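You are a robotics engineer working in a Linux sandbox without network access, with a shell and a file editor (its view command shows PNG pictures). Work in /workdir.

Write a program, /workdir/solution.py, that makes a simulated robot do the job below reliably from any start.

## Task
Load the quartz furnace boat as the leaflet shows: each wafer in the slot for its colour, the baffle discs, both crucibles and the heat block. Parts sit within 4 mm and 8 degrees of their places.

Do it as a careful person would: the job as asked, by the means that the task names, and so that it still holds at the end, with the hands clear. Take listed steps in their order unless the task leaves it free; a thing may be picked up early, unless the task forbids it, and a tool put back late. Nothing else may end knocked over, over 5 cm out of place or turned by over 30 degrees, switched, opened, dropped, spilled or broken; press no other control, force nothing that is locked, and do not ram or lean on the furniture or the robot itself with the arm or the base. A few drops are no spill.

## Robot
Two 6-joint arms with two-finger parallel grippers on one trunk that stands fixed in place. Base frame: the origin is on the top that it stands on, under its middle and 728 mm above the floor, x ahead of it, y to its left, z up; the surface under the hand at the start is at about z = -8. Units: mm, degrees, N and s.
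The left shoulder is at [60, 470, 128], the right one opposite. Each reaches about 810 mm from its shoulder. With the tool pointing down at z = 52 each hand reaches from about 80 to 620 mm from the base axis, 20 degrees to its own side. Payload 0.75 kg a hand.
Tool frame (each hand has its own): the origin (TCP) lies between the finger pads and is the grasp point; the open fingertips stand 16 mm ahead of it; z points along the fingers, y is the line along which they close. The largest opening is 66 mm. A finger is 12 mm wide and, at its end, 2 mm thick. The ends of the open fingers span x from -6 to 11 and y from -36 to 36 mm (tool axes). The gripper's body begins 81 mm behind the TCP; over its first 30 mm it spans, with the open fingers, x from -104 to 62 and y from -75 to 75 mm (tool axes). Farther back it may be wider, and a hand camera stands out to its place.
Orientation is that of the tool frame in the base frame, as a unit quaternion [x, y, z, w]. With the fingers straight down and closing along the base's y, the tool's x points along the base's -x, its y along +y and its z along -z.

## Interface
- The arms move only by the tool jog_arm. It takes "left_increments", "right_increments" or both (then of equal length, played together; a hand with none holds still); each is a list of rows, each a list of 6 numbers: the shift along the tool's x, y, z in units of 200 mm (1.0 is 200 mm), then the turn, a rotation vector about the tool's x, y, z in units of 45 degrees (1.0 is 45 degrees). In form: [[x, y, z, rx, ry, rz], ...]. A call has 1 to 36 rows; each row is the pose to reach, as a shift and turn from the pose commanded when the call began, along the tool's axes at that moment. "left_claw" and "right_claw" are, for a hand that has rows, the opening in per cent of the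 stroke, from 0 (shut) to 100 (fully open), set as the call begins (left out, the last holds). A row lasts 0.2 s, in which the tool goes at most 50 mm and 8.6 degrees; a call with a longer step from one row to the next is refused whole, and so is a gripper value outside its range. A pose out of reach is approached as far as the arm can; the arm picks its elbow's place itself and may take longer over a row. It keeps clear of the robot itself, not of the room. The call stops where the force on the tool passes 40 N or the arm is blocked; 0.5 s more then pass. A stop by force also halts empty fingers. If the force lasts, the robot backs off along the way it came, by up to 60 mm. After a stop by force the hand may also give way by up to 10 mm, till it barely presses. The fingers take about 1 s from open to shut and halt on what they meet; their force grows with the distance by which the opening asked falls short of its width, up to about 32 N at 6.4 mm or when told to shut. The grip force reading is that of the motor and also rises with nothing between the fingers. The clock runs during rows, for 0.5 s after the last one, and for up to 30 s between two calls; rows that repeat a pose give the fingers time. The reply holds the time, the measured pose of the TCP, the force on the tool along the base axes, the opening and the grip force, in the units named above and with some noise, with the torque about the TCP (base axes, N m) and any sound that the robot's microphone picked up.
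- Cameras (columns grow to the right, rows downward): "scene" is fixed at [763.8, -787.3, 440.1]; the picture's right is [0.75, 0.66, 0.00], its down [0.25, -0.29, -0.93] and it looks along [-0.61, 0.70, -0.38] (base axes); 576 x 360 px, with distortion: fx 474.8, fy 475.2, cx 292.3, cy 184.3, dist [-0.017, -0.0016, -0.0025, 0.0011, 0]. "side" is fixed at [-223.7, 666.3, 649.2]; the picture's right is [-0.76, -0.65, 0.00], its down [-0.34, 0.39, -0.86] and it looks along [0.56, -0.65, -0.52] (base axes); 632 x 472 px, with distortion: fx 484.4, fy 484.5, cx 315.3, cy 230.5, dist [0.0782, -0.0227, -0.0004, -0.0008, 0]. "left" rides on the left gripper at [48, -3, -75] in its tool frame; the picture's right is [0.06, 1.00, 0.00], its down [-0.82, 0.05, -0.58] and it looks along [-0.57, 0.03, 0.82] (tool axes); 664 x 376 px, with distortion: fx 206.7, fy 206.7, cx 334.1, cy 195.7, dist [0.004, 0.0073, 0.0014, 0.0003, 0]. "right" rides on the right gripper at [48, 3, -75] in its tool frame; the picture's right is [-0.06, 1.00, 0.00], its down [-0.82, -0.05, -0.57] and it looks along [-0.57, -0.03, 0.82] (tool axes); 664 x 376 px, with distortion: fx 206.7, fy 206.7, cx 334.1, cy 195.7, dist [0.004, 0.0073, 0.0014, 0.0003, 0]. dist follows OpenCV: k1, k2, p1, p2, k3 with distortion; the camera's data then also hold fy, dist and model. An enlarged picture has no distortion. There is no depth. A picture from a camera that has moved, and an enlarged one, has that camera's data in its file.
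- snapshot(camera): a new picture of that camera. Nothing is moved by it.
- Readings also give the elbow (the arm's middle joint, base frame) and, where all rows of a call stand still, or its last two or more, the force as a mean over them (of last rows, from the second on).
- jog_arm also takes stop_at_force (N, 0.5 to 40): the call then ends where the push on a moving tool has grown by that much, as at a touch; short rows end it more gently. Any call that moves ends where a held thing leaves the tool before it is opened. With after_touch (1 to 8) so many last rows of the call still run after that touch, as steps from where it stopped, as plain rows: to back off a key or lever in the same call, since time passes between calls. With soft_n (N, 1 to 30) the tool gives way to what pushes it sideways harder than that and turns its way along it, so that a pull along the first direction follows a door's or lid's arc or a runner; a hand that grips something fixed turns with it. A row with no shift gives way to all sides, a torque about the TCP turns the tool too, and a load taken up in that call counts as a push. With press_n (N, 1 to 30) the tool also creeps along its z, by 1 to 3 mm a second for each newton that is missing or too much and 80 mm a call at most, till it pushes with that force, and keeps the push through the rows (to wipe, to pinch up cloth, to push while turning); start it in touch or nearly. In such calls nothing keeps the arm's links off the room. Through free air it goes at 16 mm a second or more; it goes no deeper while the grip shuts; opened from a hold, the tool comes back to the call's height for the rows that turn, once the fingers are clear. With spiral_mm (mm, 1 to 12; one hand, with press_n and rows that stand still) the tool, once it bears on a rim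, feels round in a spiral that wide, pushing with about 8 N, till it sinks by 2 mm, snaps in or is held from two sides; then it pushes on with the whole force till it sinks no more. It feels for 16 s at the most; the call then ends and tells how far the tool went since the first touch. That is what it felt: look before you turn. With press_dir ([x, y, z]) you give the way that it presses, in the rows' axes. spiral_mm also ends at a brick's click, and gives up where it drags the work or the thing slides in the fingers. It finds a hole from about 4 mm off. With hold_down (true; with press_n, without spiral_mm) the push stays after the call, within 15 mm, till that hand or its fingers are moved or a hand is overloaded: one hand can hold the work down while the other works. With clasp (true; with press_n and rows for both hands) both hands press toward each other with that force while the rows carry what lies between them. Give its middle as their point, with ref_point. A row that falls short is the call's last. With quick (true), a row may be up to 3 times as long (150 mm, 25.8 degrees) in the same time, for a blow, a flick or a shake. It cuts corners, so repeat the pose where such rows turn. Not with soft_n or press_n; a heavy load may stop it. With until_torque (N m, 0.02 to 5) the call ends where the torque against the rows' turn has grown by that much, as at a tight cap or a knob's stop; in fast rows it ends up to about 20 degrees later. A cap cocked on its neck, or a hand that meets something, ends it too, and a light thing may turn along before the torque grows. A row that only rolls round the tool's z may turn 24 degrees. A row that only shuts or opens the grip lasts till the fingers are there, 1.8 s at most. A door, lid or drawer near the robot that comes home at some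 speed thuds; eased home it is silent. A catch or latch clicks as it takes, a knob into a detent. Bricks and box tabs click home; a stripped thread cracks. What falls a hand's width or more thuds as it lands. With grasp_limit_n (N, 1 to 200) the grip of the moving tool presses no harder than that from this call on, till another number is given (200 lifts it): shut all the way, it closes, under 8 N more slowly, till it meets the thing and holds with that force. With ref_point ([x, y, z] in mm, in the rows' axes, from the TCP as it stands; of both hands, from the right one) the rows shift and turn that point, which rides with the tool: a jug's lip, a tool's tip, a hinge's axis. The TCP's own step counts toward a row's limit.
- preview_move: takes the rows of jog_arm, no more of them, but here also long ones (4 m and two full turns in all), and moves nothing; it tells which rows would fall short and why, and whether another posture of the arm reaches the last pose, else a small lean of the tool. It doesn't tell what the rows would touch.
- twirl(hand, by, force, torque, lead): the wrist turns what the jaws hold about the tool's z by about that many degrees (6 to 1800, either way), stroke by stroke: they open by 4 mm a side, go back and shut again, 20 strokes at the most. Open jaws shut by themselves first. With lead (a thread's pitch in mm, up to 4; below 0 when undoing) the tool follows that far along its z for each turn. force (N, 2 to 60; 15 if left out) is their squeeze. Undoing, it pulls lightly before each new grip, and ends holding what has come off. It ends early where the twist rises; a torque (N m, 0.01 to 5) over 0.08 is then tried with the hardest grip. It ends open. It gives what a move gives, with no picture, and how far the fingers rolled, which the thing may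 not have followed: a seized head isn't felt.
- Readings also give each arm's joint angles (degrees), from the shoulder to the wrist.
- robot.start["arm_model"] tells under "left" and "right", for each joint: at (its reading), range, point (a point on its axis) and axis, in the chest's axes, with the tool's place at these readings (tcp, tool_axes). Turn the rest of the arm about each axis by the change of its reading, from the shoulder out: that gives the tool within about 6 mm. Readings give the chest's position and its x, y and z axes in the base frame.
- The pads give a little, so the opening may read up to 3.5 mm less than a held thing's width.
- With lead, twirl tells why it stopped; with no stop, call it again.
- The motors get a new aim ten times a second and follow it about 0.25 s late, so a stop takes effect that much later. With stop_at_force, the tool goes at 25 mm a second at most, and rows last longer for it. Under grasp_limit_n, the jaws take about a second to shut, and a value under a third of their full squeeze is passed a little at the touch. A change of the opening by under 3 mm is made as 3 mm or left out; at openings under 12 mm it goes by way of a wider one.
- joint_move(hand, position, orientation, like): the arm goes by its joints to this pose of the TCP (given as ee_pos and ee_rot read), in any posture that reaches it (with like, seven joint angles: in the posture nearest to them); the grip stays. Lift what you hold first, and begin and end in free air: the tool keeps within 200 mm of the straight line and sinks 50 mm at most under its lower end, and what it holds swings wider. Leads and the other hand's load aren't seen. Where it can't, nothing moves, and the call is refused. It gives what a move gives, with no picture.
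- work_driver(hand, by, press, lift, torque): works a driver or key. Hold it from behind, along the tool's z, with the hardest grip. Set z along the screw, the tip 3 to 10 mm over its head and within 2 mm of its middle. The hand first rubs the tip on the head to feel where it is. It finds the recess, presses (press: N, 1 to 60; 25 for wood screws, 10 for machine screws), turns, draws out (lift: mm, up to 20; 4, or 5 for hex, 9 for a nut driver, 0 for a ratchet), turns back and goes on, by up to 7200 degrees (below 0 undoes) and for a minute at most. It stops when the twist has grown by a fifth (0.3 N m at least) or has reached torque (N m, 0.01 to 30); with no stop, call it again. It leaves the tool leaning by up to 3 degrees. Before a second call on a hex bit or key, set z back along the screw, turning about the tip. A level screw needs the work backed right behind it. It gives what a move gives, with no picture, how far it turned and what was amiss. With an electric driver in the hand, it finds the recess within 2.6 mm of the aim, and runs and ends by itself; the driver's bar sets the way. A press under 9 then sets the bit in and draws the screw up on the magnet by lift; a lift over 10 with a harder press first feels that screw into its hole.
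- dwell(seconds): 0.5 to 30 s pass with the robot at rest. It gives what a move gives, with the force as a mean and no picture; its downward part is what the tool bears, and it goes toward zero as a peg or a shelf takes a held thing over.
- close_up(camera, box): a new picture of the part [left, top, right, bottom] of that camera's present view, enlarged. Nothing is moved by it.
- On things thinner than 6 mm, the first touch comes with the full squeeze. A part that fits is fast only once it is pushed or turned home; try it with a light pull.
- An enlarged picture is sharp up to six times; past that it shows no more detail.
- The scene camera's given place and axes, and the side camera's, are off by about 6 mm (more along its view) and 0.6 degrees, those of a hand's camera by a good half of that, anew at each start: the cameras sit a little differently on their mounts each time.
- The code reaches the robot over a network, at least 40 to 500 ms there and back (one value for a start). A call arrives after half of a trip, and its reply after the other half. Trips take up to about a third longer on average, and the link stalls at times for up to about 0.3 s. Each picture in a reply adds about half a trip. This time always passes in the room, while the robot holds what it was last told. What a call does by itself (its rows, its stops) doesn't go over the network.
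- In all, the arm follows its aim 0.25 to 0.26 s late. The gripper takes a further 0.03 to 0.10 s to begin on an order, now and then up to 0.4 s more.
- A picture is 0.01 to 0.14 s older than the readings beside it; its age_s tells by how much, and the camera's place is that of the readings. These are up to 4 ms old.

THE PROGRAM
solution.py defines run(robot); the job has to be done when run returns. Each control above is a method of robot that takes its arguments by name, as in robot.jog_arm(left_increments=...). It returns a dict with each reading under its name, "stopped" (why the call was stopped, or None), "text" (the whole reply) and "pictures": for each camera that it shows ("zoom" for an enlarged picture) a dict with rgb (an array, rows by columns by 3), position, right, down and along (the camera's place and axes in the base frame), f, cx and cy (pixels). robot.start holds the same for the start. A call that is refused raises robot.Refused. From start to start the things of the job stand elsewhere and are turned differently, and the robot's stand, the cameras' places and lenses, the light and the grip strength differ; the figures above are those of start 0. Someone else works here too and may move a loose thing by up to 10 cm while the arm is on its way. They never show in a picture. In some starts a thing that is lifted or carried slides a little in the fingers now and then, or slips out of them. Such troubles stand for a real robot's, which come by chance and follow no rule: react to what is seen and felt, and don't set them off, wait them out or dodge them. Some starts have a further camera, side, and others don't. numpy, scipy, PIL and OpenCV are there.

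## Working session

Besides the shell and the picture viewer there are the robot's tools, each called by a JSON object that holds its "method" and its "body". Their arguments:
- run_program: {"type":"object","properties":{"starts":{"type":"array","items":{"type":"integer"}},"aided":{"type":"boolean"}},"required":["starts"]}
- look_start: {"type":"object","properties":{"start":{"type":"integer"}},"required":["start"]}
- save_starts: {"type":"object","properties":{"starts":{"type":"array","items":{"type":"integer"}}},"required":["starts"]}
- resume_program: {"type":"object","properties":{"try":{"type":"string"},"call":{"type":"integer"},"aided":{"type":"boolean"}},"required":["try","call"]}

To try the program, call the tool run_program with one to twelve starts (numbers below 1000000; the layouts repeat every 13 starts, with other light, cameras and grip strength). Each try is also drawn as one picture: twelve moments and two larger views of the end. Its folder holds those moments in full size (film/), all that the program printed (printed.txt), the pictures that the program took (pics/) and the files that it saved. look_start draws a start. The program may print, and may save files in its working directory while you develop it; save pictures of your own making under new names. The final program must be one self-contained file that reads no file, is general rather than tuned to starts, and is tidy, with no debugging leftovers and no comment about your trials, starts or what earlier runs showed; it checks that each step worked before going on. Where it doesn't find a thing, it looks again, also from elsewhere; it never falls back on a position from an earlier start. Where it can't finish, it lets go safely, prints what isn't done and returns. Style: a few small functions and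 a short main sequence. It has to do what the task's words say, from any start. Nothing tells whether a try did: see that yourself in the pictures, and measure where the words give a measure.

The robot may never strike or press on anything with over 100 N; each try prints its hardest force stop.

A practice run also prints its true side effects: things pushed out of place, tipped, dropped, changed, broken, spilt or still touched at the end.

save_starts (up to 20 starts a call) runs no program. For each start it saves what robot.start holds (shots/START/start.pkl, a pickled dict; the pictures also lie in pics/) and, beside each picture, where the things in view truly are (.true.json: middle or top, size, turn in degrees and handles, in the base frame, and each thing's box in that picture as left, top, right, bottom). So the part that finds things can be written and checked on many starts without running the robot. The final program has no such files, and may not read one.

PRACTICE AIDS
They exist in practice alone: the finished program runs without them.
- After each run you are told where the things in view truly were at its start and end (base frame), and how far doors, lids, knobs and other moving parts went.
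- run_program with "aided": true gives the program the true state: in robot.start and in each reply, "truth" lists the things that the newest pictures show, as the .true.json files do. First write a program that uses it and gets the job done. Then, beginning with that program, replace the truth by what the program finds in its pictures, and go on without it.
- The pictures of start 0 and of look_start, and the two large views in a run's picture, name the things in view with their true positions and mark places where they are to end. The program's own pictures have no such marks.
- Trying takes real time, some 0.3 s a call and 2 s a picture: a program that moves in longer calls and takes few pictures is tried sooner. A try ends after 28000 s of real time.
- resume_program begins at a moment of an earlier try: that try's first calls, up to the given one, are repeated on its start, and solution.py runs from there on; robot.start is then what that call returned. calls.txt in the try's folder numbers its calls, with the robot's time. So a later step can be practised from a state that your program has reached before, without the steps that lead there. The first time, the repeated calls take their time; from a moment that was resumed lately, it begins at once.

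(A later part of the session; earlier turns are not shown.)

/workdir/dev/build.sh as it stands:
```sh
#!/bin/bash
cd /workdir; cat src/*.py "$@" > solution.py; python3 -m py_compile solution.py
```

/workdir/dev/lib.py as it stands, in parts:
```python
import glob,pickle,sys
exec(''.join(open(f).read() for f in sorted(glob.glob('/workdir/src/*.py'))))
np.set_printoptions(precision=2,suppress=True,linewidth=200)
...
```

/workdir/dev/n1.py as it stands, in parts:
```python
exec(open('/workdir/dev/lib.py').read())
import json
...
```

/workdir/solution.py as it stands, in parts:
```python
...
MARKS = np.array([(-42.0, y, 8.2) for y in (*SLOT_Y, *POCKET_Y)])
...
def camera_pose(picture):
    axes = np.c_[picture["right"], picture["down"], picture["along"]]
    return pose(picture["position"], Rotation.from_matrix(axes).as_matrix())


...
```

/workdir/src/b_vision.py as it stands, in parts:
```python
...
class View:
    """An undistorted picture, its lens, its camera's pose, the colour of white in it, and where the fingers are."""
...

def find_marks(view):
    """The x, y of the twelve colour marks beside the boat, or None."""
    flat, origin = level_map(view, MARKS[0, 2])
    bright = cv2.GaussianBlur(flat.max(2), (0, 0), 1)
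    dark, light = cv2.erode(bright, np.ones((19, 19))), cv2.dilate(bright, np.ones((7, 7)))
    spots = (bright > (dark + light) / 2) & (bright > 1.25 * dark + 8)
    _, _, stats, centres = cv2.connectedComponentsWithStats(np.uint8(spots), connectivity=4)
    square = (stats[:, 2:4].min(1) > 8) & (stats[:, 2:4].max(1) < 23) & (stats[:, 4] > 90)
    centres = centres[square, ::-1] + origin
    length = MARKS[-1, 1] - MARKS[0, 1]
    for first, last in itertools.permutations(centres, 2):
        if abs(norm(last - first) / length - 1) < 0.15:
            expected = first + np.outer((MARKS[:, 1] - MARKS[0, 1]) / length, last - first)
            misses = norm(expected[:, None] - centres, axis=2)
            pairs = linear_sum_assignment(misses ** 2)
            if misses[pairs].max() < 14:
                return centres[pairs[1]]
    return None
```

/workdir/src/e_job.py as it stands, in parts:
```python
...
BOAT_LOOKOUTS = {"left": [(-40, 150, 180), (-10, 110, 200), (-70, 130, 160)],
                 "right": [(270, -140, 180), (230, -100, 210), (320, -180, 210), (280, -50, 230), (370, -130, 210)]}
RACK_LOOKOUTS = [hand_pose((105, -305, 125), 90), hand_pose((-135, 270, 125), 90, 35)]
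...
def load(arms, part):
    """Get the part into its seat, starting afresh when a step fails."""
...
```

```bash
cd /workdir && cp solution.py dev/final_027.py && cp -r src dev/src_027 && python3 - <<'E'
import re
p='/workdir/src/b_vision.py'; s=open(p).read()
old=s[s.index("    length = MARKS[-1, 1] - MARKS[0, 1]\n"):s.index("    return None\n",s.index("def find_marks"))+len("    return None\n")]
new='''    length = MARKS[-1, 1] - MARKS[0, 1]
    shares, rows = (MARKS[:, 1] - MARKS[0, 1]) / length, []
    for first, last in itertools.permutations(centres, 2):
        if abs(norm(last - first) / length - 1) < 0.15:
            misses = norm((first + np.outer(shares, last - first))[:, None] - centres, axis=2).clip(max=14)
            mark, spot = linear_sum_assignment(misses ** 2)
            found = misses[mark, spot] < 14
            if found.sum() >= 10:
                curve, errors, *_ = np.polyfit(shares[mark[found]], centres[spot[found]], 2, full=True)
                rows.append((errors.sum(), np.vander(shares, 3) @ curve))
    error, row = min(rows, key=lambda row: row[0], default=(np.inf, None))
    return row if error < 30 else None
'''
s=s.replace(old,new).replace('"""The x, y of the twelve colour marks beside the boat, or None."""','"""The x, y of the twelve colour marks beside the boat, if at least ten of them stand out, else None."""')
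open(p,'w').write(s)
p='/workdir/src/e_job.py'; s=open(p).read()
s=s.replace('[(270, -140, 180), (230, -100, 210), (320, -180, 210), (280, -50, 230), (370, -130, 210)]','[(270, -140, 180), (225, -240, 210), (230, -70, 210), (340, -260, 210), (340, -50, 210)]')
open(p,'w').write(s)
E
cat dev/hooks.py; cat > dev/n4.py <<'E'
exec(open('/workdir/dev/lib.py').read().replace("glob.glob('/workdir/src/*.py'))))","glob.glob('/workdir/src/*.py'))).replace('    return row if error','    print(sorted(round(r[0],1) for r in rows)[:4],end=\" \")\\n    return row if error'))"))
import json,time
for d in sorted(glob.glob('/workdir/runs/02[2357]*')):
  for f in sorted(glob.glob(d+'/pics/*zoom.json'))[:16 if '31209' in d else 3]:
    j=json.load(open(f))
    if j['f']>300: continue
    im=np.float32(cv2.imread(f[:-5]+'.png')[:,:,::-1])
    v=View(im,j['f'],np.array([j['cx'],j['cy']]),camera_pose(j),np.ones(3),np.zeros(im.shape[:2],np.float32))
    t=time.time();m=find_marks(v); print(f[14:],None if m is None else m[[0,-1]].ravel(),round(time.time()-t,2))
E
python3 dev/n4.py; python3 -c "
import pickle;s=pickle.load(open('/workdir/shots/100/start.pkl','rb'));print(s['arm_model']['right'])"
```

```text
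# ---- dev hooks
import pickle, copy, time, traceback
np.set_printoptions(precision=2, suppress=True, linewidth=200)
LOG = []; TRUTH = [None]; OUT = open('dev.txt', 'w'); NOW = [0, 0]
def say(*a): print('[%d %.0fs]' % tuple(NOW), *a, file=OUT, flush=True)
class Spy:
    def __init__(s, r): s.r = r; s.start = r.start; s.Refused = r.Refused; s.truth = r.start.get('truth')
    def __getattr__(s, n):
        def call(**k):
            rep = getattr(s.r, n)(**k); NOW[0] += 1; NOW[1] = rep.get('time_s', NOW[1]); s.last = rep
            s.truth = TRUTH[0] = rep.get('truth', s.truth)
            odd = [l for l in rep['text'].split('\n') if n not in ('close_up', 'preview_move') and not l.startswith(('time_s', 'left_', 'right_', 'chest', 'right joints allow', 'left joints allow', 'stops so', 'head pan', 'hardest press'))]
            if odd or rep.get('stopped'): say('REPLY', odd, rep.get('stopped'))
            return rep
        return call
_match = match_edges
def match_edges(view, edges_in, spread):
    guess = view.camera; t = time.process_time()
    left, fit = _match(view, edges_in, spread)
    arm = getattr(edges_in, '__self__', None)
    d = step_between(guess, view.camera)
    LOG.append(dict(kind='match', call=NOW[0], png=cv2.imencode('.png', np.uint8(view.rgb))[1], f=view.focal, c=view.centre, white=view.white, guess=guess, spread=spread, camera=view.camera, left=left, fit=fit, edges=np.float32(edges_in(view)),
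                    arm=arm and dict(side=arm.side, q=arm.q, mount=arm.mount, opening=arm.opening, white=getattr(arm, 'white', None), held=arm.held and arm.held.name, parts=[(type(p).__name__, dict(vars(p))) for p in arm.parts])))
    dh = step_between(guess @ inv(arm.mount), view.camera @ inv(arm.mount)) if arm else d
    say('match#%d' % (len(LOG) - 1), 'fit %.2f n %d' % (fit, len(LOG[-1]['edges'])), 'innov', dh, 'maha %.1f' % np.sqrt(d @ inv(spread) @ d), 'hand', (view.camera @ inv(arm.mount))[:3, 3] if arm else '', 'cpu %.1f' % (time.process_time() - t))
    return left, fit
def keep(tag, view, arm, **k):
    LOG.append(dict(kind=tag, call=NOW[0], png=cv2.imencode('.png', np.uint8(view.rgb))[1], f=view.focal, c=view.centre, white=view.white, camera=view.camera, fit=0, edges=np.zeros((0, 10)), boat=arm.estimate.boat(),
        arm=dict(side=arm.side, q=arm.q, mount=arm.mount, opening=arm.opening, white=getattr(arm, 'white', None), held=arm.held and arm.held.name, parts=[(type(p).__name__, dict(vars(p))) for p in arm.parts]), **k))
def peek(robot, est, point, size=110, cams=('scene', 'side')):
    for cam in cams:
        p = robot.start['pictures'].get(cam)
        if p is None: continue
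        l = moved(inv(camera_pose(p)) @ est.boat(), point); u = l[:2] / l[2] * p['f'] + [p['cx'], p['cy']]; r = size / 2 / l[2] * p['f']
        try: robot.close_up(camera=cam, box=[int(u[0] - r), int(u[1] - r), int(u[0] + r), int(u[1] + r)])
        except robot.Refused: pass
_plan = plan
def plan(arms, part):
    r = _plan(arms, part); a = r[0]; say('plan', part.name, a.side, a.opening, a.angles(r[1]).round(), a.angles(r[2]).round()); return r
def snap(kind, view, part, **k):
    LOG.append(dict(kind=kind, call=NOW[0], png=cv2.imencode('.png', np.uint8(view.rgb))[1], fingers=cv2.imencode('.png', np.uint8(view.fingers))[1], f=view.focal, c=view.centre, white=view.white, camera=view.camera, fit=0, edges=np.zeros((0, 10)), part=(type(part).__name__, copy.deepcopy(vars(part))), truth=TRUTH[0], **k))
_check_hold = check_hold
def check_hold(arm, view=None):
    say('squeeze', arm.side, arm.held.width, arm.squeeze, arm.empty_squeeze, '%.2f' % (arm.squeeze / arm.empty_squeeze))
    if view is None: return _check_hold(arm)
    part = arm.held; part.at = arm.hand @ part.in_hand; snap('hold', view, part, hand=arm.hand, opening=arm.opening); b = part.in_hand.copy(); n = len(LOG) - 1
    try: return _check_hold(arm, view)
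    finally: say('hold#%d' % n, step_between(b, part.in_hand), 'true-est', true_minus(part))
def true_minus(part):
    T = TRUTH[0]; b = [t for t in T or [] if 'boat' in t['name']]
    if not b or part.at is None: return None
    P = [turn('z', -((b[0]['yaw'] + 45) % 90 - 45)) @ (np.array(t['centre']) - b[0]['centre']) + [0, 0, 23] - part.at[:3, 3] for t in T if 'centre' in t and t['name'].split()[-1] in part.name]
    return min(P, key=norm).round(1) if P else None
_fit_near = fit_near
def fit_near(view, part, guess, freedom):
    if freedom is part.in_seat: snap('seated', view, part)
    return _fit_near(view, part, guess, freedom)
_jog = Arm.jog; JOGS = []
def jog(arm, commands, opening=None):
    e = dict(side=arm.side, call=NOW[0] + 1, q0=arm.q, c0=arm.commanded, commands=np.array(commands), held=arm.held and arm.held.name, t0=NOW[1])
    try: return _jog(arm, commands, opening)
    finally: JOGS.append(dict(e, q1=arm.q, t1=NOW[1], force=arm.robot.last.get(arm.side + '_ft_force'), posture=arm.posture))
Arm.jog = jog
_go = Arm.go; GOES = []
def go(arm, *goals, **k):
    a = arm.hand; _go(arm, *goals, **k)
    GOES.append(dict(call=NOW[0], side=arm.side, a=a, goal=goals[-1], b=arm.hand, q=arm.q, held=arm.held and arm.held.name, **k))
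Arm.go = go
_run = run
def run(robot):
    try: _run(Spy(robot))
    except Exception: say(traceback.format_exc()); print(traceback.format_exc()[-200:])
    finally: pickle.dump(LOG, open('log.pkl', 'wb')); pickle.dump(GOES, open('goes.pkl', 'wb')); pickle.dump(JOGS, open('jogs.pkl', 'wb'))
[np.float64(0.1), np.float64(283.4)] 022_start134/pics/014_zoom.json [ 294.96 -230.92  237.61   55.66] 0.14
[np.float64(0.3), np.float64(221.9)] 022_start135/pics/014_zoom.json [ 267.59 -255.68  264.84   39.64] 0.09
[np.float64(0.0), np.float64(281.2)] 022_start136/pics/015_zoom.json [ 290.72 -268.08  249.34   20.07] 0.08
[np.float64(0.1), np.float64(103.0), np.float64(203.9)] 022_start137/pics/015_zoom.json [ 243.54 -261.59  263.86   37.8 ] 0.08
[np.float64(0.2), np.float64(122.8), np.float64(195.3), np.float64(235.2)] 022_start138/pics/014_zoom.json [ 267.77 -296.93  267.29   -4.39] 0.08
[np.float64(0.3), np.float64(276.8)] 022_start139/pics/015_zoom.json [ 249.57 -300.96  267.7   -11.43] 0.09
[np.float64(0.2), np.float64(101.3)] 022_start140/pics/015_zoom.json [ 281.03 -297.93  266.62   -6.24] 0.09
[np.float64(0.2), np.float64(289.3)] 022_start141/pics/015_zoom.json [ 305.67 -227.62  287.39   68.18] 0.08
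[np.float64(0.4), np.float64(125.0), np.float64(262.2)] 022_start142/pics/014_zoom.json [ 285.23 -233.51  288.89   79.8 ] 0.08
[np.float64(0.2), np.float64(207.8), np.float64(236.6)] 022_start143/pics/015_zoom.json [ 257.23 -280.87  249.55   23.27] 0.09
[np.float64(0.3), np.float64(91.4), np.float64(126.6), np.float64(182.1)] 022_start144/pics/015_zoom.json [ 239.41 -321.43  245.62  -19.67] 0.08
[np.float64(0.2), np.float64(204.0), np.float64(299.0), np.float64(432.5)] 022_start145/pics/014_zoom.json [ 210.8  -207.63  236.32   93.01] 0.09
[np.float64(0.1), np.float64(111.1), np.float64(217.5)] 023_start150/pics/014_zoom.json [ 239.77 -260.21  263.53   46.28] 0.08
[np.float64(0.2), np.float64(248.3)] 023_start151/pics/015_zoom.json [ 267.34 -300.8   266.58   -2.44] 0.08
[np.float64(0.1), np.float64(111.1), np.float64(149.7), np.float64(190.3)] 023_start152/pics/014_zoom.json [ 240.82 -308.38  260.67   -7.09] 0.08
[np.float64(0.1), np.float64(109.4), np.float64(212.6)] 023_start153/pics/015_zoom.json [ 277.57 -305.5   259.63   -2.52] 0.08
[np.float64(0.2), np.float64(285.1)] 023_start154/pics/014_zoom.json [ 310.1  -220.88  289.84   69.75] 0.08
[np.float64(0.3), np.float64(109.2), np.float64(211.1)] 023_start155/pics/014_zoom.json [ 284.93 -235.98  287.62   67.8 ] 0.09
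[np.float64(0.2), np.float64(207.6), np.float64(234.0)] 023_start156/pics/015_zoom.json [ 258.66 -287.04  250.83   14.57] 0.08
[np.float64(0.5), np.float64(229.9)] 023_start157/pics/014_zoom.json [ 243.54 -315.92  252.56  -19.73] 0.09
[np.float64(0.1), np.float64(189.7), np.float64(194.0), np.float64(210.7)] 023_start158/pics/015_zoom.json [ 216.45 -207.58  242.35   94.41] 0.09
[np.float64(0.4), np.float64(279.8)] 023_start159/pics/014_zoom.json [ 272.77 -247.01  263.01   46.04] 0.08
[np.float64(0.1), np.float64(125.0), np.float64(186.8), np.float64(204.9)] 023_start160/pics/014_zoom.json [ 293.31 -231.1   235.24   60.78] 0.12
[np.float64(0.3), np.float64(14.8), np.float64(220.1)] 023_start161/pics/014_zoom.json [ 266.65 -248.29  265.82   45.29] 0.09
[np.float64(0.1), np.float64(116.5), np.float64(221.9)] 025_start10290/pics/014_zoom.json [ 242.15 -258.69  264.6    51.34] 0.08
[np.float64(0.4), np.float64(52.6), np.float64(59.8), np.float64(120.9)] 025_start11903/pics/014_zoom.json [ 267.59 -294.34  268.7     0.4 ] 0.08
[np.float64(0.1), np.float64(294.9)] 025_start12450/pics/015_zoom.json [ 241.63 -304.2   263.38   -7.03] 0.08
[np.float64(0.2), np.float64(93.7), np.float64(101.8), np.float64(129.7)] 025_start13777/pics/014_zoom.json [ 276.26 -299.42  257.05   -0.18] 0.09
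[np.float64(0.3), np.float64(120.0), np.float64(224.8)] 025_start2001/pics/014_zoom.json [ 287.3  -238.3   290.29   76.5 ] 0.08
[np.float64(0.3), np.float64(201.9), np.float64(234.2)] 025_start3120/pics/014_zoom.json [ 261.02 -278.81  253.22   21.33] 0.09
[np.float64(0.3), np.float64(90.0), np.float64(127.1), np.float64(182.6)] 025_start4577/pics/014_zoom.json [ 232.75 -319.27  240.8   -21.01] 0.09
[np.float64(0.1), np.float64(223.8), np.float64(328.7)] 025_start5241/pics/014_zoom.json [ 208.26 -210.65  235.47  102.84] 0.09
[np.float64(0.2), np.float64(89.7), np.float64(119.6), np.float64(278.5)] 025_start6802/pics/015_zoom.json [ 278.2  -250.27  268.46   38.61] 0.08
[np.float64(0.1), np.float64(245.0)] 025_start7336/pics/014_zoom.json [ 288.56 -225.5   231.87   64.33] 0.09
[np.float64(0.2), np.float64(204.6), np.float64(231.1)] 025_start8910/pics/014_zoom.json [ 263.98 -255.96  261.96   43.51] 0.08
[np.float64(0.1), np.float64(126.7), np.float64(195.4), np.float64(209.7)] 025_start9418/pics/014_zoom.json [ 292.06 -273.03  249.28   24.86] 0.08
[np.float64(0.2), np.float64(205.7), np.float64(234.1)] 027_start20800/pics/014_zoom.json [ 260.73 -281.1   253.84   18.42] 0.09
[np.float64(0.4), np.float64(87.5), np.float64(119.9), np.float64(219.0)] 027_start21347/pics/015_zoom.json [ 240.41 -313.9   247.21  -22.79] 0.09
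[np.float64(0.1), np.float64(207.4), np.float64(308.2)] 027_start22102/pics/015_zoom.json [ 219.29 -208.83  245.61   92.41] 0.08
[np.float64(0.2), np.float64(288.4)] 027_start23403/pics/014_zoom.json [ 270.18 -253.68  259.57   42.06] 0.09
[np.float64(0.1), np.float64(125.0), np.float64(187.8), np.float64(204.1)] 027_start24704/pics/014_zoom.json [ 294.54 -226.21  233.82   63.51] 0.08
[np.float64(0.5), np.float64(109.2), np.float64(221.3)] 027_start26005/pics/014_zoom.json [ 256.94 -255.05  254.12   54.53] 0.09
[np.float64(0.0), np.float64(291.7)] 027_start27306/pics/014_zoom.json [ 292.67 -272.78  245.98   17.82] 0.09
[np.float64(0.1), np.float64(109.7), np.float64(212.9)] 027_start28607/pics/014_zoom.json [ 243.81 -258.95  264.09   42.84] 0.09
[np.float64(0.3), np.float64(210.3), np.float64(258.7)] 027_start29908/pics/015_zoom.json [ 265.59 -303.09  266.95    3.78] 0.09
[] 027_start31209/pics/014_zoom.json None 0.08
[np.float64(0.1), np.float64(28.2), np.float64(73.8), np.float64(84.9)] 027_start31209/pics/023_zoom.json [ 185.61 -437.81  206.4  -149.27] 0.09
[] 027_start31209/pics/031_zoom.json None 0.09
[] 027_start31209/pics/040_zoom.json None 0.09
[] 027_start31209/pics/048_zoom.json None 0.09
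[np.float64(0.1), np.float64(105.5), np.float64(209.8)] 027_start32510/pics/015_zoom.json [ 279.67 -304.38  259.59   -3.59] 0.09
[np.float64(0.1), np.float64(96.0), np.float64(137.5), np.float64(189.1)] 027_start33811/pics/014_zoom.json [ 307.71 -231.52  287.74   70.53] 0.09
{'at': [16.8, -7.22, 0.0, 88.43, -0.01, 99.33, 16.71], 'range': [[-175.0, 175.0], [-104.0, 70.0], [0.0, 0.0], [2.0, 178.0], [-175.0, 175.0], [-105.0, 126.0], [-175.0, 175.0]], 'point': [[60.0, -470.0, -48.0], [60.0, -470.0, 0.0], [60.0, -470.0, 0.0], [80.5, -463.8, 305.1], [269.7, -406.7, 335.7], [364.3, -378.1, 351.0], [363.4, -378.4, 246.2]], 'axis': [[0.0, 0.0, 1.0], [-0.289, 0.9573, 0.0], [0.0, 0.0, 0.0], [-0.289, 0.9573, 0.0], [0.9461, 0.2856, 0.1527], [-0.289, 0.9573, -0.0001], [-0.009, -0.0028, -1.0]], 'slides': [False, False, False, False, False, False, False], 'tcp': [362.6, -378.7, 151.2], 'tool_axes': [[-1.0, -0.0007, 0.0082], [-0.0007, 1.0, -0.0028], [-0.0082, -0.0028, -1.0]]}
```

```bash
cd /workdir && sed -i 's/return row if error < 30 else None/return row if error < 8 else None/' src/b_vision.py && dev/build.sh dev/hooks.py && grep -n "" runs/027_start29908/calls.txt | awk '{print $1,$2,$4}' | awk 'NR>1{d=$2-p; if(d>6) print $0, d} {p=$2}' | head -40
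```

```text
14:14 29.0 jog_arm 7.5
16:16 38.0 jog_arm 8.5
20:20 50.3 jog_arm 7.6
34:34 82.5 jog_arm 8
45:45 106.1 jog_arm 7.8
61:61 136.7 jog_arm 8.2
71:71 158.2 jog_arm 8
93:93 197.1 jog_arm 8.2
111:111 228.7 jog_arm 8.1
126:126 258.3 jog_arm 8.3
135:135 278.0 jog_arm 8
147:147 303.6 jog_arm 7.4
155:155 321.3 jog_arm 7.4
167:167 347.3 jog_arm 8.2
174:174 364.8 jog_arm 7.9
192:192 397.4 jog_arm 7.8
205:205 422.3 jog_arm 7.8
217:217 447.3 jog_arm 7.5
228:228 468.7 jog_arm 7.7
243:243 498.0 jog_arm 7.9
249:249 513.8 jog_arm 7.6
260:260 536.9 jog_arm 7.8
269:269 558.0 jog_arm 8.2
270:270 564.3 jog_arm 6.3
276:276 580.5 jog_arm 7.9
293:293 613.1 jog_arm 8.2
304:304 635.6 jog_arm 7.7
316:316 660.8 jog_arm 7.2
327:327 684.4 jog_arm 8.3
328:328 690.5 jog_arm 6.1
371:371 762.6 jog_arm 8.2
416:416 839.4 jog_arm 8.1
420:420 852.9 jog_arm 8.5
```

{"method": "run_program", "body": {"starts": [100,50072,31209,50019,29908], "aided": true}}

```text
start 100: the program ran to its end; ended at 576 s after 330 calls; force stops 0; side effects: none; picture: runs/034_start100/film.png
truly, at the start (base frame, mm): coated wafer middle [172.0, -17.0, 34.0], turned -4.0 degrees; dummy wafer middle [202.0, -19.0, 34.0], turned -4.0 degrees; baffle disc middle [232.0, -21.0, 34.0], turned -4.0 degrees; coated wafer middle [262.0, -23.0, 34.0], turned -4.0 degrees; coated wafer middle [292.0, -25.0, 34.0], turned -4.0 degrees; coated wafer middle [132.0, -626.0, 34.0], turned -4.0 degrees; coated wafer middle [162.0, -628.0, 34.0], turned -4.0 degrees; baffle disc middle [192.0, -630.0, 34.0], turned -4.0 degrees; coated wafer middle [222.0, -632.0, 34.0], turned -4.0 degrees; dummy wafer middle [252.0, -634.0, 34.0], turned -4.0 degrees; sulfur crucible middle [95.0, -313.0, 10.0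], turned 109.0 degrees; oxide crucible middle [291.0, -400.0, 10.0], turned 133.0 degrees; heat block middle [335.0, -484.0, 22.0], turned -119.0 degrees; gun chimney middle [243.0, 389.0, 94.0], turned -94.0 degrees; ground shield middle [243.0, 389.0, 54.0], turned -94.0 degrees; furnace boat leaflet middle [558.0, -302.0, 132.0], turned -96.0 degrees
truly, at the end (base frame, mm): coated wafer middle [221.0, -418.0, 40.0], turned -94.0 degrees; dummy wafer middle [230.0, -287.0, 40.0], turned -94.0 degrees; baffle disc middle [231.0, -265.0, 40.0], turned -94.0 degrees; coated wafer middle [223.0, -396.0, 40.0], turned -94.0 degrees; coated wafer middle [224.0, -374.0, 40.0], turned -94.0 degrees; coated wafer middle [225.0, -352.0, 40.0], turned 86.0 degrees; coated wafer middle [228.0, -308.0, 40.0], turned 86.0 degrees; baffle disc middle [218.0, -463.0, 40.0], turned 86.0 degrees; coated wafer middle [227.0, -330.0, 40.0], turned 86.0 degrees; dummy wafer middle [220.0, -440.0, 40.0], turned 86.0 degrees; sulfur crucible middle [238.0, -161.0, 22.0], turned 86.0 degrees; oxide crucible middle [235.0, -217.0, 22.0], turned -94.0 degrees; heat block middle [216.0, -502.0, 35.0], turned 86.0 degrees; gun chimney middle [243.0, 389.0, 94.0], turned -94.0 degrees; ground shield middle [243.0, 389.0, 54.0], turned -94.0 degrees; scrap tray middle [295.0, 571.0, 12.0], turned -94.0 degrees

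start 50072: the program ran to its end; ended at 682 s after 390 calls; force stops 2, the hardest at 47 N; side effects: none; picture: runs/034_start50072/film.png
truly, at the start (base frame, mm): coated wafer middle [172.0, -17.0, 34.0], turned -4.0 degrees; dummy wafer middle [202.0, -19.0, 34.0], turned -4.0 degrees; baffle disc middle [232.0, -21.0, 34.0], turned -4.0 degrees; coated wafer middle [262.0, -23.0, 34.0], turned -4.0 degrees; coated wafer middle [292.0, -25.0, 34.0], turned -4.0 degrees; coated wafer middle [132.0, -626.0, 34.0], turned -4.0 degrees; coated wafer middle [162.0, -628.0, 34.0], turned -4.0 degrees; baffle disc middle [192.0, -630.0, 34.0], turned -4.0 degrees; coated wafer middle [222.0, -632.0, 34.0], turned -4.0 degrees; dummy wafer middle [252.0, -634.0, 34.0], turned -4.0 degrees; sulfur crucible middle [95.0, -313.0, 10.0], turned 109.0 degrees; oxide crucible middle [291.0, -400.0, 10.0], turned 133.0 degrees; heat block middle [335.0, -484.0, 22.0], turned -119.0 degrees; gun chimney middle [243.0, 389.0, 94.0], turned -94.0 degrees; ground shield middle [243.0, 389.0, 54.0], turned -94.0 degrees; scrap tray middle [295.0, 571.0, 11.0], turned -94.0 degrees
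truly, at the end (base frame, mm): coated wafer middle [227.0, -330.0, 40.0], turned -94.0 degrees; dummy wafer middle [230.0, -286.0, 40.0], turned -94.0 degrees; baffle disc middle [231.0, -265.0, 40.0], turned 86.0 degrees; coated wafer middle [222.0, -396.0, 40.0], turned -94.0 degrees; coated wafer middle [225.0, -353.0, 40.0], turned 86.0 degrees; coated wafer middle [224.0, -374.0, 40.0], turned 86.0 degrees; coated wafer middle [228.0, -308.0, 40.0], turned 86.0 degrees; baffle disc middle [218.0, -462.0, 40.0], turned 86.0 degrees; coated wafer middle [221.0, -418.0, 40.0], turned -94.0 degrees; dummy wafer middle [220.0, -440.0, 40.0], turned 86.0 degrees; sulfur crucible middle [238.0, -161.0, 22.0], turned 86.0 degrees; oxide crucible middle [234.0, -217.0, 22.0], turned -94.0 degrees; heat block middle [215.0, -501.0, 35.0], turned 86.0 degrees; gun chimney middle [243.0, 389.0, 94.0], turned -94.0 degrees; ground shield middle [243.0, 389.0, 54.0], turned -94.0 degrees; scrap tray middle [295.0, 571.0, 11.0], turned -94.0 degrees
baffle disc of slot 1: the right arm stopped in row 11 (right hand): the force on the tool passed its limit at 42 N (the readings are from after the stop); the commanded pose is now the measured one
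baffle disc of slot 10: the right arm stopped in row 5 (right hand): the force on the tool passed its limit at 47 N (the readings are from after the stop); the commanded pose is now the measured one

start 31209: the program ran to its end; ended at 596 s after 346 calls; force stops 0; side effects: none; picture: runs/034_start31209/film.png
truly, at the start (base frame, mm): coated wafer middle [172.0, -17.0, 34.0], turned -4.0 degrees; dummy wafer middle [202.0, -19.0, 34.0], turned -4.0 degrees; baffle disc middle [232.0, -21.0, 34.0], turned -4.0 degrees; coated wafer middle [262.0, -23.0, 34.0], turned -4.0 degrees; coated wafer middle [292.0, -25.0, 34.0], turned -4.0 degrees; coated wafer middle [133.0, -626.0, 34.0], turned -4.0 degrees; coated wafer middle [163.0, -628.0, 34.0], turned -4.0 degrees; baffle disc middle [192.0, -630.0, 34.0], turned -4.0 degrees; coated wafer middle [222.0, -632.0, 34.0], turned -4.0 degrees; dummy wafer middle [252.0, -634.0, 34.0], turned -4.0 degrees; sulfur crucible middle [95.0, -313.0, 10.0], turned 109.0 degrees; oxide crucible middle [291.0, -399.0, 10.0], turned 133.0 degrees; heat block middle [335.0, -484.0, 23.0], turned -119.0 degrees; eroded target middle [222.0, 220.0, 27.0], turned -94.0 degrees; quartz boat middle [227.0, -327.0, 22.0], turned -94.0 degrees; furnace boat leaflet middle [558.0, -302.0, 132.0], turned -96.0 degrees
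truly, at the end (base frame, mm): coated wafer middle [227.0, -330.0, 40.0], turned -93.0 degrees; dummy wafer middle [230.0, -286.0, 40.0], turned -94.0 degrees; baffle disc middle [231.0, -264.0, 40.0], turned 86.0 degrees; coated wafer middle [223.0, -396.0, 40.0], turned 86.0 degrees; coated wafer middle [224.0, -374.0, 40.0], turned 86.0 degrees; coated wafer middle [226.0, -352.0, 40.0], turned 86.0 degrees; coated wafer middle [228.0, -308.0, 40.0], turned 86.0 degrees; baffle disc middle [218.0, -462.0, 40.0], turned 86.0 degrees; coated wafer middle [221.0, -418.0, 40.0], turned -94.0 degrees; dummy wafer middle [220.0, -440.0, 40.0], turned 86.0 degrees; sulfur crucible middle [238.0, -160.0, 22.0], turned 86.0 degrees; oxide crucible middle [234.0, -217.0, 22.0], turned -94.0 degrees; heat block middle [216.0, -501.0, 35.0], turned 86.0 degrees; gun chimney middle [243.0, 389.0, 94.0], turned -94.0 degrees; ground shield middle [243.0, 389.0, 54.0], turned -94.0 degrees; scrap tray middle [295.0, 571.0, 12.0], turned -94.0 degrees

start 50019: the program ran to its end; ended at 775 s after 353 calls; force stops 0; side effects: none; picture: runs/034_start50019/film.png
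truly, at the start (base frame, mm): coated wafer middle [240.0, 206.0, 27.0], turned -3.0 degrees; dummy wafer middle [270.0, 205.0, 27.0], turned -3.0 degrees; baffle disc middle [300.0, 203.0, 27.0], turned -3.0 degrees; coated wafer middle [330.0, 202.0, 27.0], turned -3.0 degrees; coated wafer middle [360.0, 201.0, 27.0], turned -3.0 degrees; coated wafer middle [212.0, -403.0, 27.0], turned -3.0 degrees; coated wafer middle [242.0, -405.0, 27.0], turned -3.0 degrees; baffle disc middle [272.0, -406.0, 27.0], turned -3.0 degrees; coated wafer middle [302.0, -407.0, 27.0], turned -3.0 degrees; dummy wafer middle [332.0, -409.0, 27.0], turned -3.0 degrees; sulfur crucible middle [376.0, -135.0, 3.0], turned -125.0 degrees; oxide crucible middle [211.0, -189.0, 3.0], turned -93.0 degrees; heat block middle [447.0, -492.0, 15.0], turned -102.0 degrees; gun chimney middle [304.0, 614.0, 87.0], turned -93.0 degrees; eroded target middle [286.0, 444.0, 20.0], turned -93.0 degrees; ground shield middle [304.0, 614.0, 47.0], turned -93.0 degrees
truly, at the end (base frame, mm): coated wafer middle [297.0, -194.0, 33.0], turned -93.0 degrees; dummy wafer middle [303.0, -62.0, 33.0], turned -92.0 degrees; baffle disc middle [304.0, -40.0, 33.0], turned -92.0 degrees; coated wafer middle [298.0, -172.0, 33.0], turned -93.0 degrees; coated wafer middle [299.0, -150.0, 33.0], turned -93.0 degrees; coated wafer middle [300.0, -128.0, 33.0], turned 87.0 degrees; coated wafer middle [302.0, -84.0, 33.0], turned -93.0 degrees; baffle disc middle [295.0, -238.0, 33.0], turned -93.0 degrees; coated wafer middle [301.0, -106.0, 33.0], turned -93.0 degrees; dummy wafer middle [296.0, -216.0, 33.0], turned -93.0 degrees; sulfur crucible middle [309.0, 64.0, 15.0], turned 88.0 degrees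; oxide crucible middle [306.0, 7.0, 15.0], turned -93.0 degrees; heat block middle [293.0, -277.0, 28.0], turned -93.0 degrees; gun chimney middle [304.0, 614.0, 87.0], turned -93.0 degrees; eroded target middle [286.0, 444.0, 20.0], turned -93.0 degrees; ground shield middle [304.0, 614.0, 47.0], turned -93.0 degrees

start 29908: the program ran to its end; ended at 940 s after 467 calls; force stops 0; side effects: none; picture: runs/034_start29908/film.png
truly, at the start (base frame, mm): coated wafer middle [238.0, 156.0, 33.0], turned -3.0 degrees; dummy wafer middle [268.0, 155.0, 33.0], turned -3.0 degrees; baffle disc middle [298.0, 153.0, 33.0], turned -3.0 degrees; coated wafer middle [328.0, 152.0, 33.0], turned -3.0 degrees; coated wafer middle [358.0, 151.0, 33.0], turned -3.0 degrees; coated wafer middle [210.0, -453.0, 33.0], turned -3.0 degrees; coated wafer middle [240.0, -455.0, 33.0], turned -3.0 degrees; baffle disc middle [270.0, -456.0, 33.0], turned -3.0 degrees; coated wafer middle [300.0, -457.0, 33.0], turned -3.0 degrees; dummy wafer middle [330.0, -459.0, 33.0], turned -3.0 degrees; sulfur crucible middle [373.0, -185.0, 9.0], turned -125.0 degrees; oxide crucible middle [209.0, -239.0, 9.0], turned -93.0 degrees; heat block middle [445.0, -542.0, 21.0], turned -102.0 degrees; gun chimney middle [302.0, 564.0, 93.0], turned -93.0 degrees; ground shield middle [302.0, 564.0, 53.0], turned -93.0 degrees; eroded target middle [284.0, 394.0, 26.0], turned -93.0 degrees
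truly, at the end (base frame, mm): coated wafer middle [294.0, -244.0, 38.0], turned -93.0 degrees; dummy wafer middle [293.0, -266.0, 39.0], turned 87.0 degrees; baffle disc middle [301.0, -91.0, 38.0], turned -93.0 degrees; coated wafer middle [295.0, -223.0, 38.0], turned -93.0 degrees; coated wafer middle [296.0, -200.0, 39.0], turned -93.0 degrees; coated wafer middle [297.0, -178.0, 38.0], turned 87.0 degrees; coated wafer middle [299.0, -135.0, 39.0], turned 87.0 degrees; baffle disc middle [292.0, -289.0, 39.0], turned -93.0 degrees; coated wafer middle [298.0, -156.0, 39.0], turned 87.0 degrees; dummy wafer middle [300.0, -112.0, 38.0], turned 87.0 degrees; sulfur crucible middle [306.0, 13.0, 21.0], turned -93.0 degrees; oxide crucible middle [304.0, -43.0, 21.0], turned 87.0 degrees; heat block middle [290.0, -327.0, 34.0], turned -93.0 degrees; gun chimney middle [302.0, 564.0, 93.0], turned -93.0 degrees; ground shield middle [302.0, 564.0, 53.0], turned -93.0 degrees; eroded target middle [284.0, 394.0, 26.0], turned -93.0 degrees
oxide crucible: the right arm stopped in row 7 (right hand): the held thing left the tool; the commanded pose is now the measured one
oxide crucible: it is not in the fingers
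sulfur crucible: the right arm stopped in row 8 (right hand): the held thing left the tool; the commanded pose is now the measured one
sulfur crucible: it is not in the fingers
```

```bash
cd /workdir && grep -n "REPLY" runs/034_start50072/dev.txt | cut -c1-260 | head -20; awk '/plan baffle disc of slot 1 /{p=1} /plan oxide/{p=0} p' runs/034_start50072/dev.txt | grep -v squeeze | cut -c1-200 | head -120
```

```text
228:[217 398s] REPLY ['stopped in row 11 (right hand): the force on the tool passed its limit at 42 N (the readings are from after the stop); the commanded pose is now the measured one'] stopped in row 11 (right hand): the force on the tool passed its limit at
273:[264 481s] REPLY ['stopped in row 5 (right hand): the force on the tool passed its limit at 47 N (the readings are from after the stop); the commanded pose is now the measured one'] stopped in row 5 (right hand): the force on the tool passed its limit at 4
[206 371s] plan baffle disc of slot 1 right 16.0 [-90.  15.   0.] [ 0. 20.  0.]
[208 379s] match#109 fit 0.91 n 182 innov [ 0.26 -0.66  0.34  0.26  0.18  0.03] maha 1.0 hand [ -15.71 -311.7    72.67] cpu 0.1
[210 381s] match#110 fit 0.94 n 146 innov [ 0.02  0.27 -0.12  0.08  0.06  0.03] maha 0.8 hand [ -14.03 -305.23   42.81] cpu 0.1
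[211 383s] opening 1.8 miss [-0.44  0.51  0.9  -0.05  0.07 -0.39]
[214 392s] match#111 fit 0.96 n 380 innov [-0.4   0.46  0.18 -0.22 -0.12 -0.07] maha 1.0 hand [   0.21 -136.58  119.66] cpu 0.2
[214 392s] hold#112 [ 0. -0.  0. -0. -0.  0.] true-est [ 1.2 -0.7 -7.4]
[216 394s] match#113 fit 0.95 n 242 innov [ 0.12 -0.14 -0.37 -0.02 -0.06 -0.02] maha 0.7 hand [   0.45 -136.39   78.62] cpu 0.2
[216 394s] hold#114 [ 0. -0.  0. -0. -0.  0.] true-est [ 0.8  0.1 -7.3]
[217 398s] REPLY ['stopped in row 11 (right hand): the force on the tool passed its limit at 42 N (the readings are from after the stop); the commanded pose is now the measured one'] stopped in row 11
[217 398s] TROUBLE baffle disc of slot 1 the right arm stopped in row 11 (right hand): the force on the tool passed its limit at 42 N (the readings are from after the stop); the commanded pose is now 
[221 407s] match#115 fit 0.91 n 161 innov [ 0.48 -0.41  0.21  0.16  0.16  0.04] maha 0.7 hand [ -15.56 -305.67   72.46] cpu 0.1
[228 418s] easing 1.0 0 0 0.0
[228 418s] plan baffle disc of slot 1 right 15.7 [-90.  25.   0.] [ 0. 20.  0.]
[230 420s] match#116 fit 0.90 n 160 innov [-0.4  -0.06  0.07  0.07 -0.11  0.03] maha 0.5 hand [ -14.02 -318.62   72.02] cpu 0.1
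[232 422s] match#117 fit 0.71 n 149 innov [-0.01  0.03  0.24  0.05  0.16 -0.01] maha 0.9 hand [ -14.54 -304.76   43.8 ] cpu 0.1
[233 424s] opening 1.8 miss [-0.28  0.09  0.86 -0.04 -0.01  0.03]
[236 433s] match#118 fit 0.97 n 389 innov [-0.44  0.54 -0.3  -0.26 -0.02 -0.01] maha 1.2 hand [   2.21 -135.16  120.48] cpu 0.2
[236 433s] hold#119 [-0. -0.  0. -0.  0. -0.] true-est [ 0.3  0.1 -0.3]
[238 435s] match#120 fit 0.96 n 238 innov [-0.14 -0.02 -0.09 -0.02  0.07 -0.05] maha 0.6 hand [  -0.43 -135.89   79.42] cpu 0.1
[238 435s] hold#121 [-0. -0.  0. -0.  0. -0.] true-est [ 1.   0.6 -0.3]
[240 438s] match#122 fit 0.95 n 190 innov [-0.05  0.17 -0.15  0.04  0.13 -0.01] maha 0.9 hand [  -1.32 -135.95   49.23] cpu 0.1
[240 438s] hold#123 [-0. -0.  0. -0.  0. -0.] true-est [ 1.  -0.3 -0.1]
[240 438s] down baffle disc of slot 1 [-0.5   0.04  0.36] in_hand [-3.57  0.    7.4 ]
[244 445s] match#124 fit 0.90 n 416 innov [-0.06 -0.03  0.43  0.08 -0.08  0.07] maha 0.9 hand [  24.93 -205.23  119.98] cpu 0.2
[244 445s] match#125 fit 0.95 n 117 innov [-1.93  0.11  1.33  0.03  0.71 -0.  ] maha 1.2 hand  cpu 0.0
[244 445s] SEATED baffle disc of slot 1 (array([-0.14, -0.07,  0.4 , -0.68, -0.  , -0.19]), np.True_)
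[244 445s] PART baffle disc of slot 10 [-14.9 304.8  35.1]
[246 448s] easing 1.0 0 0 0.0
[246 448s] plan baffle disc of slot 10 right 15.7 [-90.   0.   0.] [0. 0. 0.]
[248 455s] match#126 fit 0.90 n 191 innov [ 0.46  0.09 -0.69  0.11  0.05 -0.02] maha 1.0 hand [-13.93 306.68  73.2 ] cpu 0.1
[253 460s] match#127 fit 0.89 n 195 innov [-0.08 -0.05  0.04  0.05 -0.1   0.02] maha 0.5 hand [-14.11 305.02  73.34] cpu 0.1
[255 462s] match#128 fit 0.92 n 147 innov [ 0.41  0.02 -0.27  0.03  0.04  0.01] maha 0.5 hand [-15.17 305.22  41.02] cpu 0.1
[256 464s] opening 1.8 miss [ 0.72 -0.5   1.31  0.07  0.18 -0.35]
[259 474s] match#129 fit 0.97 n 464 innov [-0.87  0.47  0.35 -0.18 -0.07 -0.06] maha 1.2 hand [ -0.17  62.75 119.23] cpu 0.2
[259 474s] hold#130 [0. 0. 0. 0. 0. 0.] true-est [-1.   0.4 -4.5]
[261 476s] match#131 fit 0.98 n 327 innov [ 0.16  0.13 -0.15 -0.04  0.06 -0.03] maha 0.3 hand [-0.4  61.72 77.69] cpu 0.2
[261 476s] hold#132 [0. 0. 0. 0. 0. 0.] true-est [-0.7  0.4 -5. ]
[263 479s] match#133 fit 0.95 n 246 innov [ 0.33  0.18  0.   -0.03  0.02 -0.02] maha 0.4 hand [-0.65 62.9  51.41] cpu 0.1
[263 479s] hold#134 [0. 0. 0. 0. 0. 0.] true-est [-0.5  0.2 -4.7]
[263 479s] down baffle disc of slot 10 [0.11 0.92 5.03] in_hand [-0.74  0.    5.68]
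[264 481s] REPLY ['stopped in row 5 (right hand): the force on the tool passed its limit at 47 N (the readings are from after the stop); the commanded pose is now the measured one'] stopped in row 5 (
[264 481s] TROUBLE baffle disc of slot 10 the right arm stopped in row 5 (right hand): the force on the tool passed its limit at 47 N (the readings are from after the stop); the commanded pose is now 
[268 491s] match#135 fit 0.90 n 188 innov [-0.23 -0.9   0.14  0.19 -0.06  0.11] maha 0.7 hand [-16.18 306.27  70.42] cpu 0.1
[274 500s] easing 1.0 0 0 0.0
[274 500s] plan baffle disc of slot 10 right 15.7 [-90.  10.   0.] [0. 0. 0.]
[276 502s] match#136 fit 0.92 n 189 innov [ 0.5  -0.11 -0.01  0.06 -0.01  0.01] maha 0.8 hand [-15.84 299.95  70.67] cpu 0.1
[278 504s] match#137 fit 0.92 n 144 innov [ 0.    0.02 -0.23 -0.   -0.   -0.05] maha 0.2 hand [-12.89 305.52  43.18] cpu 0.1
[280 507s] opening 1.8 miss [-2.23  0.16  2.6  -0.17 -0.3   0.13]
[283 516s] match#138 fit 0.93 n 462 innov [ 0.05  0.57  0.02 -0.22 -0.15 -0.  ] maha 1.1 hand [  0.18  63.44 119.63] cpu 0.2
[283 516s] hold#139 [ 0.  0.  0. -0. -0.  0.] true-est [ 0.3 -0.3  0.5]
[285 518s] match#140 fit 0.87 n 327 innov [-0.1   0.24  0.01  0.02 -0.1  -0.04] maha 0.6 hand [ 1.03 61.46 77.18] cpu 0.2
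[285 518s] hold#141 [ 0.  0.  0. -0. -0.  0.] true-est [ 0.6 -1.3 -0. ]
[287 522s] match#142 fit 0.88 n 230 innov [ 0.14  0.16  0.13  0.06  0.02 -0.03] maha 0.5 hand [ 0.47 62.49 45.74] cpu 0.1
[287 522s] hold#143 [ 0.  0.  0. -0. -0.  0.] true-est [ 0.2 -1.4  0.4]
[287 522s] down baffle disc of slot 10 [-0.44  0.49 -0.1 ] in_hand [0.89 0.   5.14]
[291 528s] match#144 fit 0.96 n 477 innov [ 0.15 -0.61  0.08 -0.07 -0.07  0.04] maha 1.2 hand [ 13.05  -7.57 122.24] cpu 0.2
[291 528s] match#145 fit 0.89 n 118 innov [-1.51 -0.46  0.93  0.02  0.37  0.22] maha 1.2 hand  cpu 0.0
[291 528s] SEATED baffle disc of slot 10 (array([ 0.05,  0.18,  0.51, -0.43, -0.  ,  0.04]), np.True_)
[291 528s] PART oxide crucible [ 68.49 -69.1   10.26]
[293 531s] easing 1.0 0 0 0.0
```

```bash
cd /workdir && grep -n "say(" src/*.py | cut -c1-200
```

```text
src/e_job.py:115:        say('SEATED', part.name, part.at is not None and (step_between(place, part.at), part.is_seated()))
src/e_job.py:167:                say('easing', share, lean, rise, cost - options[0][0])
src/e_job.py:199:    say('opening', arm.opening, 'miss', step_between(take, arm.hand))
src/e_job.py:233:        say('down', part.name, miss, 'in_hand', part.in_hand[:3, 3])
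src/e_job.py:237:            say('wiggled', (part.at - part.seat)[:3, 3])
src/e_job.py:280:            say('TROUBLE', part.name, trouble)
src/e_job.py:301:            say('PART', part.name, None if part.at is None else part.at[:3, 3])
```

```bash
cd /workdir && cat > dev/n5.py <<'E'
import glob,pickle,numpy as np,re
np.set_printoptions(precision=1,suppress=True,linewidth=200)
R=[]
for d in sorted(glob.glob('/workdir/runs/02[234]_*')+glob.glob('/workdir/runs/034_*')):
    try: G=pickle.load(open(d+'/goes.pkl','rb')); J=pickle.load(open(d+'/jogs.pkl','rb'))
    except Exception: continue
    idx={j['call']:i for i,j in enumerate(J)}
    for g in G:
        if g.get('pace')==5 and g['held'] and g['call'] in idx:
            i=idx[g['call']]
            R.append((d[-12:],g['held'][:6],g['b'][2,3]-g['goal'][2,3],J[i-1]['force'][2],J[i]['force'][2],g['q'][1]))
for k in ('coated','dummy ','baffle','oxide ','sulfur','heat b'):
    A=np.array([r[2:] for r in R if r[1]==k])
    print(k,len(A),'short',np.percentile(A[:,0],[0,5,50,95,100]),'F before',np.percentile(A[:,1],[0,5,50,95,100]),'F after',np.percentile(A[:,2],[0,5,50,95,100]),'growth',np.percentile(A[:,2]-A[:,1],[0,5,50,95,100]))
A=np.array([r[2:] for r in R])
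for lo,hi in ((-30,-10),(-10,5),(5,20),(20,40),(40,70)):
    B=A[(A[:,3]>lo)&(A[:,3]<=hi)]; print(lo,hi,len(B),np.percentile(B[:,1],[0,5,50,95,100]),np.percentile(B[:,2],[0,5,50,95,100]))
print([ (r[0],r[1],np.round(r[2:],1).tolist()) for r in R if r[4]>20])
# slides of discs
S=[]
for d in sorted(glob.glob('/workdir/runs/02[24]_*')+glob.glob('/workdir/runs/034_*')):
    last=None
    for l in open(d+'/dev.txt'):
        m=re.search(r'true-est \[(.*)\]',l)
        if m: last=[float(x) for x in m.group(1).split()]
        if '] down' in l and last and ('wafer' in l or 'baffle' in l): S.append((d[-12:],last))
print(len(S),[s for s in S if np.linalg.norm(s[1])>3])
E
python3 dev/n5.py
```

```text
coated 200 short [-1.1  0.5  1.   1.9  3. ] F before [-6.6 -5.   2.5  4.7  5.3] F after [ 2.3  3.8  5.8 10.4 14.7] growth [-1.5 -0.2  4.9 10.8 16.9]
dummy  65 short [0.4 0.5 0.9 1.7 2.1] F before [-6.8 -5.1  2.3  4.5  5.4] F after [ 3.5  3.7  5.4 12.  13.9] growth [-0.9  0.5  4.9 12.2 15.7]
baffle 71 short [ 0.3  0.3  0.9  7.  11. ] F before [-6.2 -3.9  3.   4.8  5.1] F after [ 3.4  3.8  6.1 17.6 36.4] growth [-0.9  0.3  4.7 16.2 38.7]
oxide  36 short [-0.1  0.   0.9  2.4  4.3] F before [-6.6 -5.5 -1.6  3.3  3.8] F after [ 0.1  2.   6.2 13.1 16.3] growth [-0.4  1.9  6.9 15.8 18.4]
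sulfur 40 short [0.  0.1 1.8 6.6 7.6] F before [-6.5 -5.5 -1.6  3.6  4.3] F after [ 2.   2.9  7.4 14.9 15.8] growth [-1.2  1.5  8.4 16.8 18.2]
heat b 37 short [-1.1 -0.6  0.4  1.5  3.5] F before [-5.7 -3.2  0.8  4.8  5.3] F after [ 1.9  3.2  4.5  9.6 22.7] growth [-1.3 -0.4  3.7 10.1 24.7]
-30 -10 27 [-6.6 -4.8  3.9  5.1  5.3] [ 3.7  3.9  6.4 10.3 13.6]
-10 5 102 [-6.2 -4.3  1.4  4.9  5.4] [ 3.   3.7  5.7 12.6 36.4]
5 20 159 [-6.8 -4.7  3.   4.6  5.3] [ 1.9  3.5  5.8 10.5 16.3]
20 40 112 [-6.6 -5.4 -0.1  4.3  5.1] [ 1.1  3.5  5.8 12.  20.1]
40 70 49 [-5.9 -4.4 -0.5  4.2  4.8] [ 0.1  2.4  6.  14.7 15.6]
[('022_start140', 'heat b', [-1.1, -2.0, 22.7, -3.7]), ('023_start152', 'baffle', [8.4, -6.2, 31.5, -7.6]), ('4_start50072', 'baffle', [6.8, -2.3, 36.4, -9.6]), ('4_start50072', 'baffle', [5.4, 4.8, 28.2, -7.5]), ('4_start50072', 'baffle', [8.1, 0.9, 20.1, 28.9])]
201 [('022_start140', [-0.9, -0.5, -3.4]), ('022_start142', [-2.8, -0.5, -6.6]), ('4_start50072', [-0.5, 0.2, -4.7])]
```

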